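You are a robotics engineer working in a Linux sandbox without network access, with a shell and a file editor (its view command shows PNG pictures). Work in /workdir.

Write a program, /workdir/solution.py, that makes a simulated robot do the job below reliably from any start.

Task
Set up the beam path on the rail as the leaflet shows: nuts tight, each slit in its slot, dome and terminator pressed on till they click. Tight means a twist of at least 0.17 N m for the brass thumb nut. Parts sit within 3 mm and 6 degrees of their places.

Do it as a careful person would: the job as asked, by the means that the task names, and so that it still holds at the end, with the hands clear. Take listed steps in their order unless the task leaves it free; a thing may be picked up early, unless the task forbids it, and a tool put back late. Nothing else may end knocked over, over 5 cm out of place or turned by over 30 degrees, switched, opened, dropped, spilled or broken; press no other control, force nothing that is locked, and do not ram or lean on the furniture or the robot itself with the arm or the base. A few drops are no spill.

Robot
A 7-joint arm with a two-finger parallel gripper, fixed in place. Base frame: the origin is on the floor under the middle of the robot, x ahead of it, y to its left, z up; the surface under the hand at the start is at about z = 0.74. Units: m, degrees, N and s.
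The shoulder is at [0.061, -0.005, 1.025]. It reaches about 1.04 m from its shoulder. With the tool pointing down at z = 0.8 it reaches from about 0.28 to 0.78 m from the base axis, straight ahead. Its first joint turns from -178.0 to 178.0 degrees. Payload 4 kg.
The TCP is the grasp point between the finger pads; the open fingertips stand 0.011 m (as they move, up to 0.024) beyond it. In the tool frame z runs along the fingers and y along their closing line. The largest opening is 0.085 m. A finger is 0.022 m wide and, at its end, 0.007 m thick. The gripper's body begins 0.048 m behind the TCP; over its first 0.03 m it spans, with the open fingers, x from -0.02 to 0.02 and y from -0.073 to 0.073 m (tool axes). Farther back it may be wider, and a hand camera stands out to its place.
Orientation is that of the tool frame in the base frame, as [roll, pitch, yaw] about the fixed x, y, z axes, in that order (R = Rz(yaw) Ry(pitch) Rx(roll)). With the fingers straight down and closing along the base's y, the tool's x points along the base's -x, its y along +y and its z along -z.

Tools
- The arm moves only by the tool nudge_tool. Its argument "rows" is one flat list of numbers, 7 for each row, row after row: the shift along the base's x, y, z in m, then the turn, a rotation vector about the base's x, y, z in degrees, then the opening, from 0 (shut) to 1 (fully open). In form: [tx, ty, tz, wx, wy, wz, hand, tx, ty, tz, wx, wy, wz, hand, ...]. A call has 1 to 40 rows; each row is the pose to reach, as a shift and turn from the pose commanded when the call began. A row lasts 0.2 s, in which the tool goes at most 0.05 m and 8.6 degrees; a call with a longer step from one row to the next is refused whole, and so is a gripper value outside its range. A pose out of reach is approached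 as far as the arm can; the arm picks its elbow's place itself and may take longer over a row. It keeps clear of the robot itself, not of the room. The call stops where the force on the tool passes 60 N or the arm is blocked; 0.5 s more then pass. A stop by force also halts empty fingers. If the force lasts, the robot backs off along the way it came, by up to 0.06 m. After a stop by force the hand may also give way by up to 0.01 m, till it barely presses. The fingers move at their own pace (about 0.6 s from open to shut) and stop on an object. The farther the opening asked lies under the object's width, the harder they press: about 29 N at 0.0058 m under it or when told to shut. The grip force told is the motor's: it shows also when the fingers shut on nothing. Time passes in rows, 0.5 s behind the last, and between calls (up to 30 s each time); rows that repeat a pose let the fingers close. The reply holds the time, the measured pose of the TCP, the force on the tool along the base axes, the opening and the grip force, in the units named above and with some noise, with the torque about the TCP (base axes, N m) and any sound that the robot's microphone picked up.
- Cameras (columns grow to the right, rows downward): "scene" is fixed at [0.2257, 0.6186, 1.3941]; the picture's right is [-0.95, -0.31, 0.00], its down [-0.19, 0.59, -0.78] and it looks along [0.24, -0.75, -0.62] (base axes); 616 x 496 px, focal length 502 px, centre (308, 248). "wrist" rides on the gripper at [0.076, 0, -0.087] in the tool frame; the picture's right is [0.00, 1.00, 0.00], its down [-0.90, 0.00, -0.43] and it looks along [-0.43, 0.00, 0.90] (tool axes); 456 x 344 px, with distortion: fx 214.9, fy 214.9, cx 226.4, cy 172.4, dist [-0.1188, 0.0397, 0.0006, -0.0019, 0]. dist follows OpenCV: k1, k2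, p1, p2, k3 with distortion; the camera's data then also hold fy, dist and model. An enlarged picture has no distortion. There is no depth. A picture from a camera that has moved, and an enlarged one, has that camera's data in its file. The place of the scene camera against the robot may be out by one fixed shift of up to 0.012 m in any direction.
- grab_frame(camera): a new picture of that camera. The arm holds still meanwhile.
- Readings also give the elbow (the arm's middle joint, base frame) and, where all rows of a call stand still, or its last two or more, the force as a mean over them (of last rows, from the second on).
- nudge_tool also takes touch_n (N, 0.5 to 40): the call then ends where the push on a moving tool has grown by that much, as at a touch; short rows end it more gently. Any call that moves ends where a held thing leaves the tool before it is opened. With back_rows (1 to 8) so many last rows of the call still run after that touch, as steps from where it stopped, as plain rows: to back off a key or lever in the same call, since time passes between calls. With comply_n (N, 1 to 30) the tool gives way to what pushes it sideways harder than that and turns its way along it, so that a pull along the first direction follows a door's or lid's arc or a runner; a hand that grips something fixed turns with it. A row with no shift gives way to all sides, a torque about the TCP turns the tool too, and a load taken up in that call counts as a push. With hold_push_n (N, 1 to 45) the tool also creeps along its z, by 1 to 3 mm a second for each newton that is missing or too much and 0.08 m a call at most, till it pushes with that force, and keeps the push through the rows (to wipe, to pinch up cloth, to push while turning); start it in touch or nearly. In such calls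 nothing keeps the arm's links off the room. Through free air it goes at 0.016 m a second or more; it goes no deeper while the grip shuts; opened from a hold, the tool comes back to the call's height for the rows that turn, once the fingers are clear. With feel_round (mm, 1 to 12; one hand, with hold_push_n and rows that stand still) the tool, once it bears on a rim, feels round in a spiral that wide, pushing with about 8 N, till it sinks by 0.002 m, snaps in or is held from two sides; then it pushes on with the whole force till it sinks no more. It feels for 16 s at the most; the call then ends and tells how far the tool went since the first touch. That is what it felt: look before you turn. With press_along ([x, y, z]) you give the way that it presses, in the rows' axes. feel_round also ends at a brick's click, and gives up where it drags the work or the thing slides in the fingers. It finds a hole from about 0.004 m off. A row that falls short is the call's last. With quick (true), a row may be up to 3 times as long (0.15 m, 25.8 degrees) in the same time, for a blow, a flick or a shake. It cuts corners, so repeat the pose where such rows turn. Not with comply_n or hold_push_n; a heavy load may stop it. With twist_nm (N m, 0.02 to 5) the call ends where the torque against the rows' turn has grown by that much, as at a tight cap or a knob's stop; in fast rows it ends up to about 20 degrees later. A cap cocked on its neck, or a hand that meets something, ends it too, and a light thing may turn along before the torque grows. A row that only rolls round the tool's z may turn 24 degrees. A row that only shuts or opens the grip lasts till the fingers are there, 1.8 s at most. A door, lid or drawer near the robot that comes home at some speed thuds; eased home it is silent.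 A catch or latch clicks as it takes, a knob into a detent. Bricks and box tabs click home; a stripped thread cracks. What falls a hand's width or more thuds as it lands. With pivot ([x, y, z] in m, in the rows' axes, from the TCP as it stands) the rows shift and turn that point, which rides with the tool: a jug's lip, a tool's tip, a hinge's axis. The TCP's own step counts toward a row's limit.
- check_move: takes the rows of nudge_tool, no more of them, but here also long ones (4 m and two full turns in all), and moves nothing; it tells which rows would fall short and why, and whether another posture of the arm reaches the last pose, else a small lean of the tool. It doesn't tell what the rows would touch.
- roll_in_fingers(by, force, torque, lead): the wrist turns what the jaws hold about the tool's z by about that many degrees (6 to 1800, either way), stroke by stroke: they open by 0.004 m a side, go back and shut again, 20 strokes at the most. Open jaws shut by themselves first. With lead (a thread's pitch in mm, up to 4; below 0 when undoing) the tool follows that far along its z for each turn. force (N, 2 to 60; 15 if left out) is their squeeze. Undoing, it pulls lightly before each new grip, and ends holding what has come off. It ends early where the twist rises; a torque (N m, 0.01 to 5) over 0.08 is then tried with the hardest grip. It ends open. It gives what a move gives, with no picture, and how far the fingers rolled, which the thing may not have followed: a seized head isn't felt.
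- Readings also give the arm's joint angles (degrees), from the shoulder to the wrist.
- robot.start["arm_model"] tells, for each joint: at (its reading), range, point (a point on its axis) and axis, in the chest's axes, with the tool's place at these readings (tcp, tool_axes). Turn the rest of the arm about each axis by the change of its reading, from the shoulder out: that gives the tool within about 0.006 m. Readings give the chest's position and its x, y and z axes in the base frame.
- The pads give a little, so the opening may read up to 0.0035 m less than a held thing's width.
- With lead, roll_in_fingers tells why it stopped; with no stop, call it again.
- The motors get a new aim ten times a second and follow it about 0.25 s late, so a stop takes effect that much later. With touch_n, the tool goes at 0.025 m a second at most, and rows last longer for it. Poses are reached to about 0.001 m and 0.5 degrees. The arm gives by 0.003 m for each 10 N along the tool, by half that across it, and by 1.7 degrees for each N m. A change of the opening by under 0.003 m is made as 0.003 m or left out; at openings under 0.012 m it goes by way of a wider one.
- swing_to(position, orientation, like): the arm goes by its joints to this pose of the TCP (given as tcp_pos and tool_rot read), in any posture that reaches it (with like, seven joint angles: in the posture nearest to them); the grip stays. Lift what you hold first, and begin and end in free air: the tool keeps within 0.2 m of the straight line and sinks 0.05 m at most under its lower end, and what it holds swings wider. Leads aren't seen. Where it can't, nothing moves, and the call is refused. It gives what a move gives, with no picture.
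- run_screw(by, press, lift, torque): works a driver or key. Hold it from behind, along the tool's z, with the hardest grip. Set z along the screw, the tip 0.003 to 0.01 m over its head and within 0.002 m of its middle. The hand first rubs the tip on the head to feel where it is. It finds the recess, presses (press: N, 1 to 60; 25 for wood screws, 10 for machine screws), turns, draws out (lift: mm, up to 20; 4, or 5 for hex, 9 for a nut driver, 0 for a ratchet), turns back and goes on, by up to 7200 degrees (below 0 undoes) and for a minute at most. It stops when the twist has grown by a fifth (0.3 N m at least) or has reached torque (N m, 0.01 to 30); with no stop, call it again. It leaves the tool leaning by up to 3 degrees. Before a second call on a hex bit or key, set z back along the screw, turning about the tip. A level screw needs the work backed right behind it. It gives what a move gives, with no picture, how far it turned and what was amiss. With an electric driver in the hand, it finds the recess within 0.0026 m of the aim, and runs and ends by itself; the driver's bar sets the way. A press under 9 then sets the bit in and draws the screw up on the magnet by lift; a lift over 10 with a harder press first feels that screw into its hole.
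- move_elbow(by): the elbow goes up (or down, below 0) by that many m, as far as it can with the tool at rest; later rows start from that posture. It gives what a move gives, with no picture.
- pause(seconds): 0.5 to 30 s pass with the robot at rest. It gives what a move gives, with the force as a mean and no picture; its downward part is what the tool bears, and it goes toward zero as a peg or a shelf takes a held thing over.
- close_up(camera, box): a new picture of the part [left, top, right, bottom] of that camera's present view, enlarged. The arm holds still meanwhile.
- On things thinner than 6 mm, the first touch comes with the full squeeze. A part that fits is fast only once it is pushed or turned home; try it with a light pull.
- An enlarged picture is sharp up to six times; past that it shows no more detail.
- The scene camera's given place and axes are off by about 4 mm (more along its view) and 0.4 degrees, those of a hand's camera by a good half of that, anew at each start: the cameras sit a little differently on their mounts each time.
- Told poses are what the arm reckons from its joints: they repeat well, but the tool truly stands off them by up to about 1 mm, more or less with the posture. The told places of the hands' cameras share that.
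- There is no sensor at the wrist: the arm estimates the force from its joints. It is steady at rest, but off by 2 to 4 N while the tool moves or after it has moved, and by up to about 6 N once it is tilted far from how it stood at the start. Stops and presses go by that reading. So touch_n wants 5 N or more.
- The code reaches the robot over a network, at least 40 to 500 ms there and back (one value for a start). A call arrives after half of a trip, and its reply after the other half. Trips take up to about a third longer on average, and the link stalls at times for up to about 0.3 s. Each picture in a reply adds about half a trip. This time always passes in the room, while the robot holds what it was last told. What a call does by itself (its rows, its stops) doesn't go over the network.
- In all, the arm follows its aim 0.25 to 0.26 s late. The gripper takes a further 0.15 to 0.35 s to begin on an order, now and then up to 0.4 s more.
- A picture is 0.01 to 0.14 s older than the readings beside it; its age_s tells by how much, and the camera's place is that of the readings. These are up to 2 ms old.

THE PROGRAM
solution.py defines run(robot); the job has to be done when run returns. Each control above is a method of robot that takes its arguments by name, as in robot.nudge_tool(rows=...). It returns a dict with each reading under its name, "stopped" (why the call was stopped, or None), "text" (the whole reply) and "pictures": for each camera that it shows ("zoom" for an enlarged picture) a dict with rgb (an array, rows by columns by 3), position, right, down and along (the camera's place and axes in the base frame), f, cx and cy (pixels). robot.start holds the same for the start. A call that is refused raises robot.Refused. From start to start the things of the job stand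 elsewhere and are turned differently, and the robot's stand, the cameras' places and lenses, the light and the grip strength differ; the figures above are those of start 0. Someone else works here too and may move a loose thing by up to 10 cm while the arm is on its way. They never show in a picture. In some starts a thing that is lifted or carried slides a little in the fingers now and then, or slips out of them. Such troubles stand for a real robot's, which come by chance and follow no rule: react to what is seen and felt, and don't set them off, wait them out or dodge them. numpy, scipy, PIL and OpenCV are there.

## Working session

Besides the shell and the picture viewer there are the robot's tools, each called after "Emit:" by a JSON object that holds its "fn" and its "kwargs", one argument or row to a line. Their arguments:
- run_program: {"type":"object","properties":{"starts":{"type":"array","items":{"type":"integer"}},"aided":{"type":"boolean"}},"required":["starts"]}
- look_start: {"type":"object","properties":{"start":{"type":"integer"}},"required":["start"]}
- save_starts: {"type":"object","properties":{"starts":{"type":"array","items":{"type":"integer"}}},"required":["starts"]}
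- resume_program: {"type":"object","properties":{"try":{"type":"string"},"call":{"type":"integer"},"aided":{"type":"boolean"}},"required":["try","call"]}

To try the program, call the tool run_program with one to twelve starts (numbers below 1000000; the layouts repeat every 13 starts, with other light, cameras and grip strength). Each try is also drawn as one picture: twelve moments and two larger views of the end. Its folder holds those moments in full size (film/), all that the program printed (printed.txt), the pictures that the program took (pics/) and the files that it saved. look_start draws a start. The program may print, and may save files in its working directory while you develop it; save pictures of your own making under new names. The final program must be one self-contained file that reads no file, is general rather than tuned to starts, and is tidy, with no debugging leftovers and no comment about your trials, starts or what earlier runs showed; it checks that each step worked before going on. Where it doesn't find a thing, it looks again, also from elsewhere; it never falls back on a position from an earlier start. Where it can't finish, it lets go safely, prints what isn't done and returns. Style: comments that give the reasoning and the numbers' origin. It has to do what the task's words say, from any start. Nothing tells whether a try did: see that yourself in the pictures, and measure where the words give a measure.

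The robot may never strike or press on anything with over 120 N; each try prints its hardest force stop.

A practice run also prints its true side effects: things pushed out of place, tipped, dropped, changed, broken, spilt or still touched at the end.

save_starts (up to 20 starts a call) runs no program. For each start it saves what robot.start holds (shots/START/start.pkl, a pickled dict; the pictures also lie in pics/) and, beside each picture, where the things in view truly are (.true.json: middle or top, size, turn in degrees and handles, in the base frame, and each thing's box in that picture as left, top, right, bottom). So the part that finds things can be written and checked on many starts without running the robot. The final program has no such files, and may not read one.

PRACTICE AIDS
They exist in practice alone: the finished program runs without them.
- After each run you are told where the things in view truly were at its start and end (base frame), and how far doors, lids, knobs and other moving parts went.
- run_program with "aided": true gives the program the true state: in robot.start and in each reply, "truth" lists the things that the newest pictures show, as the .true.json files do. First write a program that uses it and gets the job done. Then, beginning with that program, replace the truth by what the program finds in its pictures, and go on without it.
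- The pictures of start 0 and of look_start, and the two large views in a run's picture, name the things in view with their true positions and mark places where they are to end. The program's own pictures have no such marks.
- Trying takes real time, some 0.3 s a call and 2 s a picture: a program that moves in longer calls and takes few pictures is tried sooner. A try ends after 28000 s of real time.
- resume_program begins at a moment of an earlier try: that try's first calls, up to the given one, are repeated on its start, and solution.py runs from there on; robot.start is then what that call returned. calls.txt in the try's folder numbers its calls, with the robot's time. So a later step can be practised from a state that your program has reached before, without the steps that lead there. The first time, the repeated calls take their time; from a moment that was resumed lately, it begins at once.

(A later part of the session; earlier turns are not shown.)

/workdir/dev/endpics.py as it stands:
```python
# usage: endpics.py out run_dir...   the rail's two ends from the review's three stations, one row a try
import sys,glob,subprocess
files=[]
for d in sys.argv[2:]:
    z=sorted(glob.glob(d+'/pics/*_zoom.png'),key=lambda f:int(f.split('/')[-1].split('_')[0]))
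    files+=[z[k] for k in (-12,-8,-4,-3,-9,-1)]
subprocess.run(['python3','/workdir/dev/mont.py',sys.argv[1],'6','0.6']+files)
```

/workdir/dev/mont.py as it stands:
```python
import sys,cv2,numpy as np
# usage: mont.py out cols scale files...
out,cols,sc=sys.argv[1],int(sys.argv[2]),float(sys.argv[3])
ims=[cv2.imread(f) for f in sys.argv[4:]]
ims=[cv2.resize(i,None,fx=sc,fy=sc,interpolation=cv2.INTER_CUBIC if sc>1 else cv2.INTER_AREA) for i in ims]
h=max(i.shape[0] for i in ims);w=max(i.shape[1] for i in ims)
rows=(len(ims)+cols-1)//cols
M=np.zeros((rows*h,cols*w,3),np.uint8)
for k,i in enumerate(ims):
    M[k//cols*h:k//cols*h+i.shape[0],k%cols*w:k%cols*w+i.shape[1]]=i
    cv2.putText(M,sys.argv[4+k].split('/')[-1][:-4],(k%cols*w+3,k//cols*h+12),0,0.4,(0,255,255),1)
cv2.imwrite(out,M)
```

View /workdir/pics/end44.png

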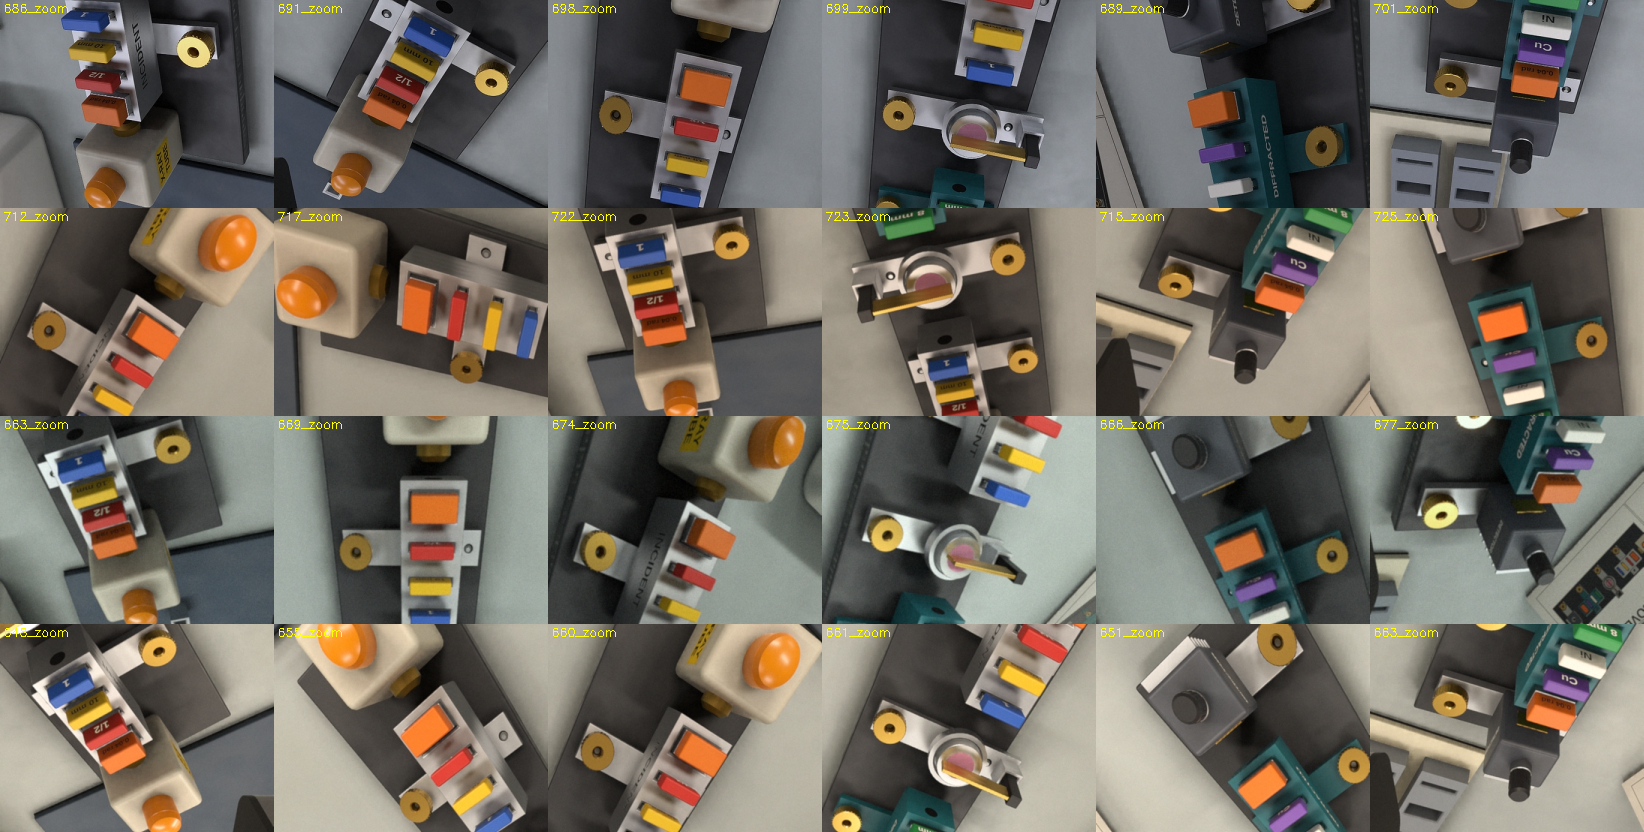

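View /workdir/pics/m.png

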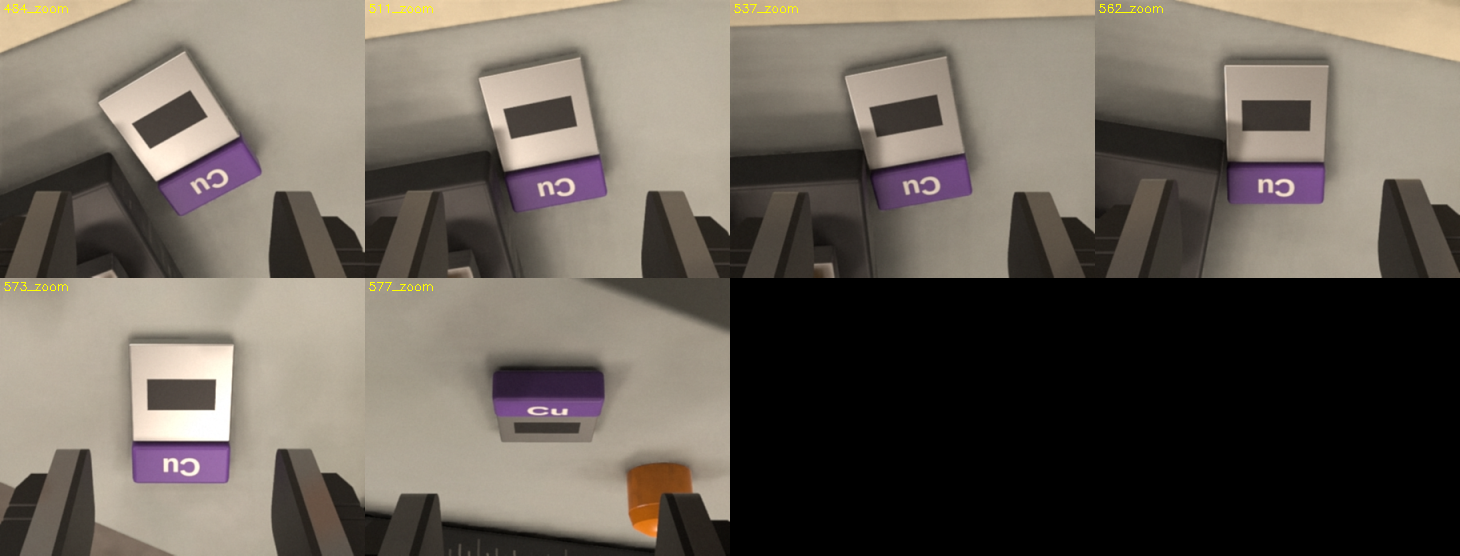

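Emit:
{"fn": "run_program", "kwargs": {
  "starts": [91,93,100,101,102]
}}

```text
start 91: the program ran to its end; ended at 1556 s after 547 calls; force stops 0; side effects: none; picture: runs/045_start91/film.png
truly, at the start (base frame, m): alignment rail middle [0.577, -0.126, 0.788], turned -94.0 degrees; silver slit holder middle [0.43, 0.26, 0.772], turned -90.0 degrees; sample stage middle [0.439, 0.157, 0.762], turned -90.0 degrees; teal slit holder middle [0.58, 0.26, 0.772], turned -90.0 degrees; strip detector middle [0.58, 0.156, 0.783], turned -90.0 degrees; brass scatter screen middle [0.523, 0.208, 0.774], turned -90.0 degrees; orange foil cassette middle [0.573, -0.379, 0.763], turned 19.0 degrees; red divergence slit middle [0.59, -0.488, 0.755], turned -125.0 degrees; yellow beam mask middle [0.502, -0.559, 0.771], turned -111.0 degrees; blue guard slit middle [0.651, -0.422, 0.763], turned -134.0 degrees; green receiving slit middle [0.549, -0.564, 0.771], turned -172.0 degrees; white beta filter middle [0.609, -0.435, 0.763], turned 134.0 degrees; purple attenuator middle [0.477, -0.49, 0.774], turned -90.0 degrees; orange foil cassette middle [0.477, -0.45, 0.774], turned -90.0 degrees; pink powder mount middle [0.441, -0.355, 0.751], turned -71.0 degrees; brass thumb nut middle [0.331, -0.424, 0.749], turned -72.0 degrees
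truly, at the end (base frame, m): alignment rail middle [0.577, -0.126, 0.788], turned -94.0 degrees; silver slit holder middle [0.587, -0.024, 0.784], turned -94.0 degrees; sample stage middle [0.589, -0.121, 0.774], turned -94.0 degrees; teal slit holder middle [0.574, -0.217, 0.784], turned -94.0 degrees; strip detector middle [0.568, -0.31, 0.795], turned -93.0 degrees; brass scatter screen middle [0.614, -0.123, 0.794], turned -94.0 degrees; orange foil cassette middle [0.587, -0.251, 0.803], turned -94.0 degrees; red divergence slit middle [0.602, -0.016, 0.803], turned -94.0 degrees; yellow beam mask middle [0.601, -0.039, 0.803], turned 86.0 degrees; blue guard slit middle [0.599, -0.063, 0.803], turned -94.0 degrees; green receiving slit middle [0.592, -0.179, 0.803], turned 86.0 degrees; white beta filter middle [0.59, -0.203, 0.803], turned 87.0 degrees; purple attenuator middle [0.589, -0.226, 0.803], turned -94.0 degrees; orange foil cassette middle [0.604, 0.009, 0.803], turned -95.0 degrees; pink powder mount middle [0.596, -0.121, 0.791], turned -75.0 degrees; brass thumb nut middle [0.525, -0.303, 0.775], turned 80.0 degrees
The beam path is set up.

start 93: the program ran to its end; ended at 1945 s after 638 calls; force stops 0; side effects: none; picture: runs/045_start93/film.png
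truly, at the start (base frame, m): alignment rail middle [0.504, -0.11, 0.788], turned -92.0 degrees; silver slit holder middle [0.382, 0.267, 0.772], turned -86.0 degrees; sample stage middle [0.399, 0.165, 0.762], turned -86.0 degrees; teal slit holder middle [0.532, 0.279, 0.772], turned -86.0 degrees; strip detector middle [0.539, 0.175, 0.783], turned -86.0 degrees; brass scatter screen middle [0.479, 0.222, 0.774], turned -86.0 degrees; orange foil cassette middle [0.603, -0.416, 0.763], turned -80.0 degrees; red divergence slit middle [0.562, -0.469, 0.763], turned 86.0 degrees; yellow beam mask middle [0.283, -0.357, 0.763], turned 117.0 degrees; blue guard slit middle [0.504, -0.374, 0.771], turned 35.0 degrees; green receiving slit middle [0.383, -0.565, 0.771], turned -66.0 degrees; white beta filter middle [0.549, -0.496, 0.763], turned 78.0 degrees; purple attenuator middle [0.538, -0.432, 0.763], turned 161.0 degrees; orange foil cassette middle [0.427, -0.45, 0.774], turned -90.0 degrees; pink powder mount middle [0.376, -0.387, 0.755], turned 165.0 degrees; brass thumb nut middle [0.293, -0.394, 0.755], turned -85.0 degrees
truly, at the end (base frame, m): alignment rail middle [0.504, -0.11, 0.788], turned -92.0 degrees; silver slit holder middle [0.51, -0.007, 0.784], turned -92.0 degrees; sample stage middle [0.515, -0.105, 0.774], turned -92.0 degrees; teal slit holder middle [0.504, -0.202, 0.784], turned -92.0 degrees; strip detector middle [0.501, -0.294, 0.795], turned -92.0 degrees; brass scatter screen middle [0.54, -0.105, 0.794], turned -92.0 degrees; orange foil cassette middle [0.517, -0.235, 0.803], turned -93.0 degrees; red divergence slit middle [0.526, 0.001, 0.803], turned 88.0 degrees; yellow beam mask middle [0.525, -0.023, 0.803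], turned 88.0 degrees; blue guard slit middle [0.524, -0.046, 0.803], turned -92.0 degrees; green receiving slit middle [0.52, -0.163, 0.803], turned -92.0 degrees; white beta filter middle [0.519, -0.187, 0.803], turned 89.0 degrees; purple attenuator middle [0.519, -0.21, 0.803], turned 88.0 degrees; orange foil cassette middle [0.526, 0.026, 0.803], turned -92.0 degrees; pink powder mount middle [0.522, -0.104, 0.791], turned 136.0 degrees; brass thumb nut middle [0.464, -0.103, 0.775], turned 45.0 degrees
Trying again: the nut did not take the thread.
Trying again: the terminator part slipped out of the fingers.
Trying again: the terminator part slipped out of the fingers.
The beam path is set up.

start 100: the program ran to its end; ended at 1889 s after 643 calls; force stops 0; side effects: none; picture: runs/045_start100/film.png
truly, at the start (base frame, m): alignment rail middle [0.54, -0.17, 0.788], turned -90.0 degrees; silver slit holder middle [0.45, 0.221, 0.772], turned -93.0 degrees; sample stage middle [0.453, 0.118, 0.762], turned -93.0 degrees; teal slit holder middle [0.599, 0.213, 0.772], turned -93.0 degrees; strip detector middle [0.594, 0.109, 0.783], turned -93.0 degrees; brass scatter screen middle [0.539, 0.164, 0.774], turned -93.0 degrees; orange foil cassette middle [0.591, -0.524, 0.763], turned -5.0 degrees; red divergence slit middle [0.555, -0.475, 0.77], turned 0.0 degrees; yellow beam mask middle [0.533, -0.58, 0.774], turned -90.0 degrees; blue guard slit middle [0.521, -0.405, 0.766], turned -180.0 degrees; green receiving slit middle [0.367, -0.488, 0.771], turned -8.0 degrees; white beta filter middle [0.623, -0.482, 0.763], turned -99.0 degrees; purple attenuator middle [0.566, -0.414, 0.763], turned 83.0 degrees; orange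 foil cassette middle [0.477, -0.5, 0.774], turned -90.0 degrees; pink powder mount middle [0.359, -0.271, 0.747], turned 127.0 degrees; brass thumb nut middle [0.332, -0.468, 0.749], turned -137.0 degrees
truly, at the end (base frame, m): alignment rail middle [0.54, -0.171, 0.788], turned -90.0 degrees; silver slit holder middle [0.543, -0.068, 0.784], turned -90.0 degrees; sample stage middle [0.552, -0.165, 0.774], turned -90.0 degrees; teal slit holder middle [0.543, -0.262, 0.784], turned -90.0 degrees; strip detector middle [0.543, -0.355, 0.795], turned -90.0 degrees; brass scatter screen middle [0.577, -0.165, 0.794], turned -90.0 degrees; orange foil cassette middle [0.558, -0.295, 0.803], turned -90.0 degrees; red divergence slit middle [0.558, -0.059, 0.803], turned -90.0 degrees; yellow beam mask middle [0.557, -0.083, 0.803], turned -90.0 degrees; blue guard slit middle [0.558, -0.106, 0.803], turned -90.0 degrees; green receiving slit middle [0.558, -0.223, 0.803], turned -90.0 degrees; white beta filter middle [0.558, -0.247, 0.803], turned -91.0 degrees; purple attenuator middle [0.558, -0.27, 0.803], turned 90.0 degrees; orange foil cassette middle [0.558, -0.034, 0.803], turned -91.0 degrees; pink powder mount middle [0.558, -0.165, 0.791], turned -15.0 degrees; brass thumb nut middle [0.499, -0.165, 0.775], turned -92.0 degrees
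Trying again: the red part is not as it was.
The beam path is set up.

start 101: the program ran to its end; ended at 1870 s after 573 calls; force stops 0; side effects: none; picture: runs/045_start101/film.png
truly, at the start (base frame, m): alignment rail middle [0.504, -0.112, 0.788], turned -92.0 degrees; silver slit holder middle [0.394, 0.271, 0.772], turned -93.0 degrees; sample stage middle [0.398, 0.168, 0.762], turned -93.0 degrees; teal slit holder middle [0.544, 0.264, 0.772], turned -93.0 degrees; strip detector middle [0.539, 0.16, 0.783], turned -93.0 degrees; brass scatter screen middle [0.484, 0.215, 0.774], turned -93.0 degrees; orange foil cassette middle [0.501, -0.348, 0.763], turned 88.0 degrees; red divergence slit middle [0.536, -0.403, 0.763], turned -84.0 degrees; yellow beam mask middle [0.451, -0.567, 0.771], turned -11.0 degrees; blue guard slit middle [0.577, -0.492, 0.763], turned -68.0 degrees; green receiving slit middle [0.329, -0.328, 0.744], turned 114.0 degrees; white beta filter middle [0.525, -0.488, 0.763], turned 24.0 degrees; purple attenuator middle [0.58, -0.418, 0.763], turned -171.0 degrees; orange foil cassette middle [0.427, -0.45, 0.774], turned -90.0 degrees; pink powder mount middle [0.382, -0.398, 0.755], turned -1.0 degrees; brass thumb nut middle [0.277, -0.487, 0.747], turned 69.0 degrees
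truly, at the end (base frame, m): alignment rail middle [0.504, -0.112, 0.788], turned -92.0 degrees; silver slit holder middle [0.511, -0.01, 0.784], turned -92.0 degrees; sample stage middle [0.516, -0.107, 0.774], turned -92.0 degrees; teal slit holder middle [0.503, -0.204, 0.784], turned -92.0 degrees; strip detector middle [0.5, -0.296, 0.795], turned -92.0 degrees; brass scatter screen middle [0.541, -0.108, 0.794], turned -92.0 degrees; orange foil cassette middle [0.517, -0.238, 0.803], turned 88.0 degrees; red divergence slit middle [0.527, -0.002, 0.803], turned 88.0 degrees; yellow beam mask middle [0.526, -0.025, 0.803], turned -92.0 degrees; blue guard slit middle [0.525, -0.049, 0.803], turned -92.0 degrees; green receiving slit middle [0.52, -0.166, 0.803], turned -92.0 degrees; white beta filter middle [0.52, -0.19, 0.803], turned -94.0 degrees; purple attenuator middle [0.518, -0.213, 0.803], turned 87.0 degrees; orange foil cassette middle [0.527, 0.024, 0.803], turned -92.0 degrees; pink powder mount middle [0.521, -0.107, 0.791], turned -17.0 degrees; brass thumb nut middle [0.46, -0.202, 0.775], turned 90.0 degrees
The beam path is set up.

start 102: the program ran to its end; ended at 1773 s after 550 calls; force stops 0; side effects: none; picture: runs/045_start102/film.png
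truly, at the start (base frame, m): alignment rail middle [0.521, -0.165, 0.788], turned -95.0 degrees; silver slit holder middle [0.399, 0.229, 0.772], turned -90.0 degrees; sample stage middle [0.408, 0.126, 0.762], turned -90.0 degrees; teal slit holder middle [0.549, 0.229, 0.772], turned -90.0 degrees; strip detector middle [0.549, 0.125, 0.783], turned -90.0 degrees; brass scatter screen middle [0.492, 0.177, 0.774], turned -90.0 degrees; orange foil cassette middle [0.557, -0.46, 0.763], turned 146.0 degrees; red divergence slit middle [0.483, -0.54, 0.774], turned -90.0 degrees; yellow beam mask middle [0.455, -0.604, 0.77], turned -152.0 degrees; blue guard slit middle [0.483, -0.46, 0.774], turned -90.0 degrees; green receiving slit middle [0.387, -0.615, 0.771], turned 27.0 degrees; white beta filter middle [0.558, -0.529, 0.763], turned 146.0 degrees; purple attenuator middle [0.428, -0.435, 0.771], turned -88.0 degrees; orange foil cassette middle [0.52, -0.526, 0.763], turned 176.0 degrees; pink powder mount middle [0.391, -0.356, 0.747], turned -95.0 degrees; brass thumb nut middle [0.302, -0.411, 0.749], turned 0.0 degrees
truly, at the end (base frame, m): alignment rail middle [0.522, -0.166, 0.788], turned -95.0 degrees; silver slit holder middle [0.534, -0.063, 0.784], turned -95.0 degrees; sample stage middle [0.534, -0.161, 0.774], turned -95.0 degrees; teal slit holder middle [0.516, -0.257, 0.784], turned -95.0 degrees; strip detector middle [0.508, -0.349, 0.795], turned -95.0 degrees; brass scatter screen middle [0.559, -0.163, 0.794], turned -95.0 degrees; orange foil cassette middle [0.551, -0.032, 0.803], turned -94.0 degrees; red divergence slit middle [0.55, -0.056, 0.803], turned -95.0 degrees; yellow beam mask middle [0.547, -0.08, 0.803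], turned -95.0 degrees; blue guard slit middle [0.545, -0.103, 0.803], turned -96.0 degrees; green receiving slit middle [0.535, -0.22, 0.803], turned -96.0 degrees; white beta filter middle [0.532, -0.243, 0.803], turned 85.0 degrees; purple attenuator middle [0.531, -0.267, 0.803], turned -96.0 degrees; orange foil cassette middle [0.528, -0.292, 0.803], turned 86.0 degrees; pink powder mount middle [0.54, -0.161, 0.791], turned -97.0 degrees; brass thumb nut middle [0.465, -0.342, 0.775], turned -24.0 degrees
The beam path is set up.
```

```bash
cd /workdir && python3 dev/endpics.py pics/end45.png runs/045_start91 runs/045_start93 runs/045_start100 runs/045_start101 runs/045_start102 && md5sum solution.py runs/04[345]_*/solution.py | awk '{print $1}' | sort | uniq -c; cat runs/04[345]_*/printed.txt | sort | uniq -c | sort -rn; grep -n -i "# dev\|\blog(\|snap(\|keep(\|save_state\|pickle\|\bopen(\|truth\|start [0-9]\|trial\|earlier run" solution.py; awk 'length>140' solution.py | wc -l; grep -n "print(" solution.py
```

```text
     14 b4025a7fa9122e621a062bb805397346
     13 The beam path is set up.
      3 Trying again: the nut part slipped out of the fingers.
      3 Trying again: the fingers did not close properly on the purple part.
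      2 Trying again: the terminator part slipped out of the fingers.
      1 Trying again: the white part has shifted.
      1 Trying again: the terminator part has shifted.
      1 Trying again: the stage part is not as it was.
      1 Trying again: the red part is not as it was.
      1 Trying again: the nut did not take the thread.
      1 Trying again: the fingers did not close properly on the nut part.
      1 Trying again: the detector part can't be put in as it is held.
      1 Trying again: the blue part slipped out of the fingers.
0
2557:            print(f"Not sure: the {part.name} part gave no click under the hardest press.")
2627:                print(f"Trying again: {trouble}.")
2684:            print(f"Stopped: {reason}.")
2687:            print(f"Not done: {seat}.")
2689:        print("The beam path is set up.")
```

View /workdir/pics/end45.png

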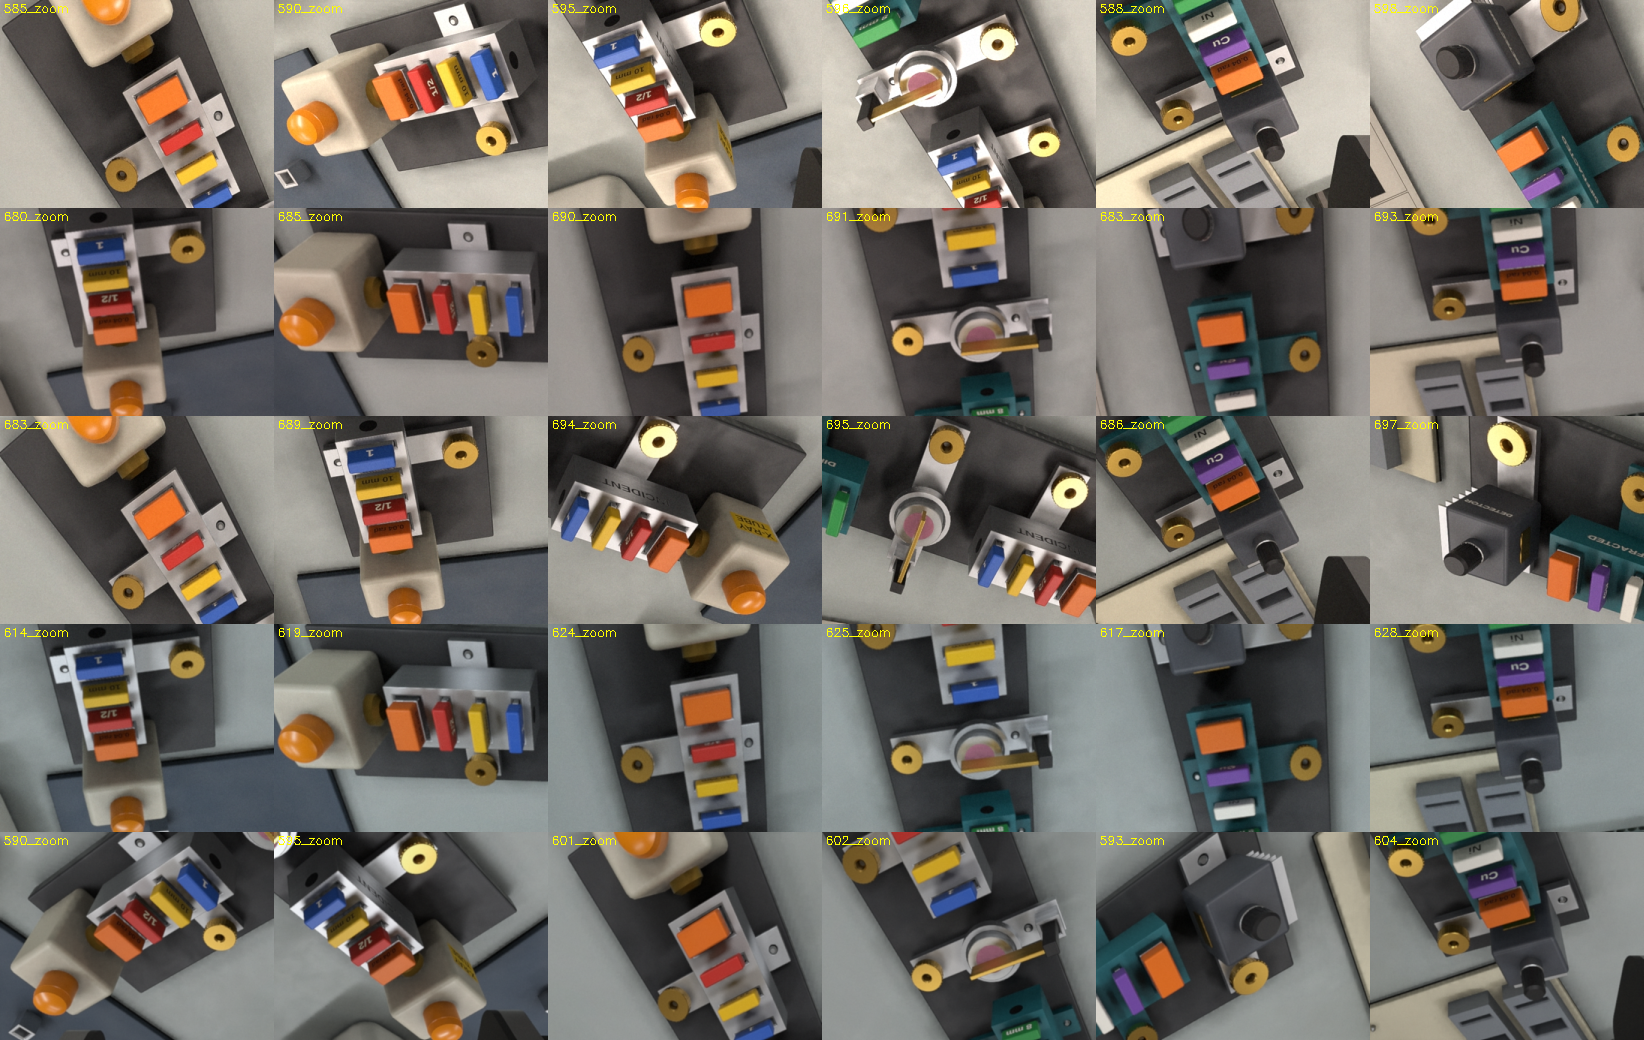

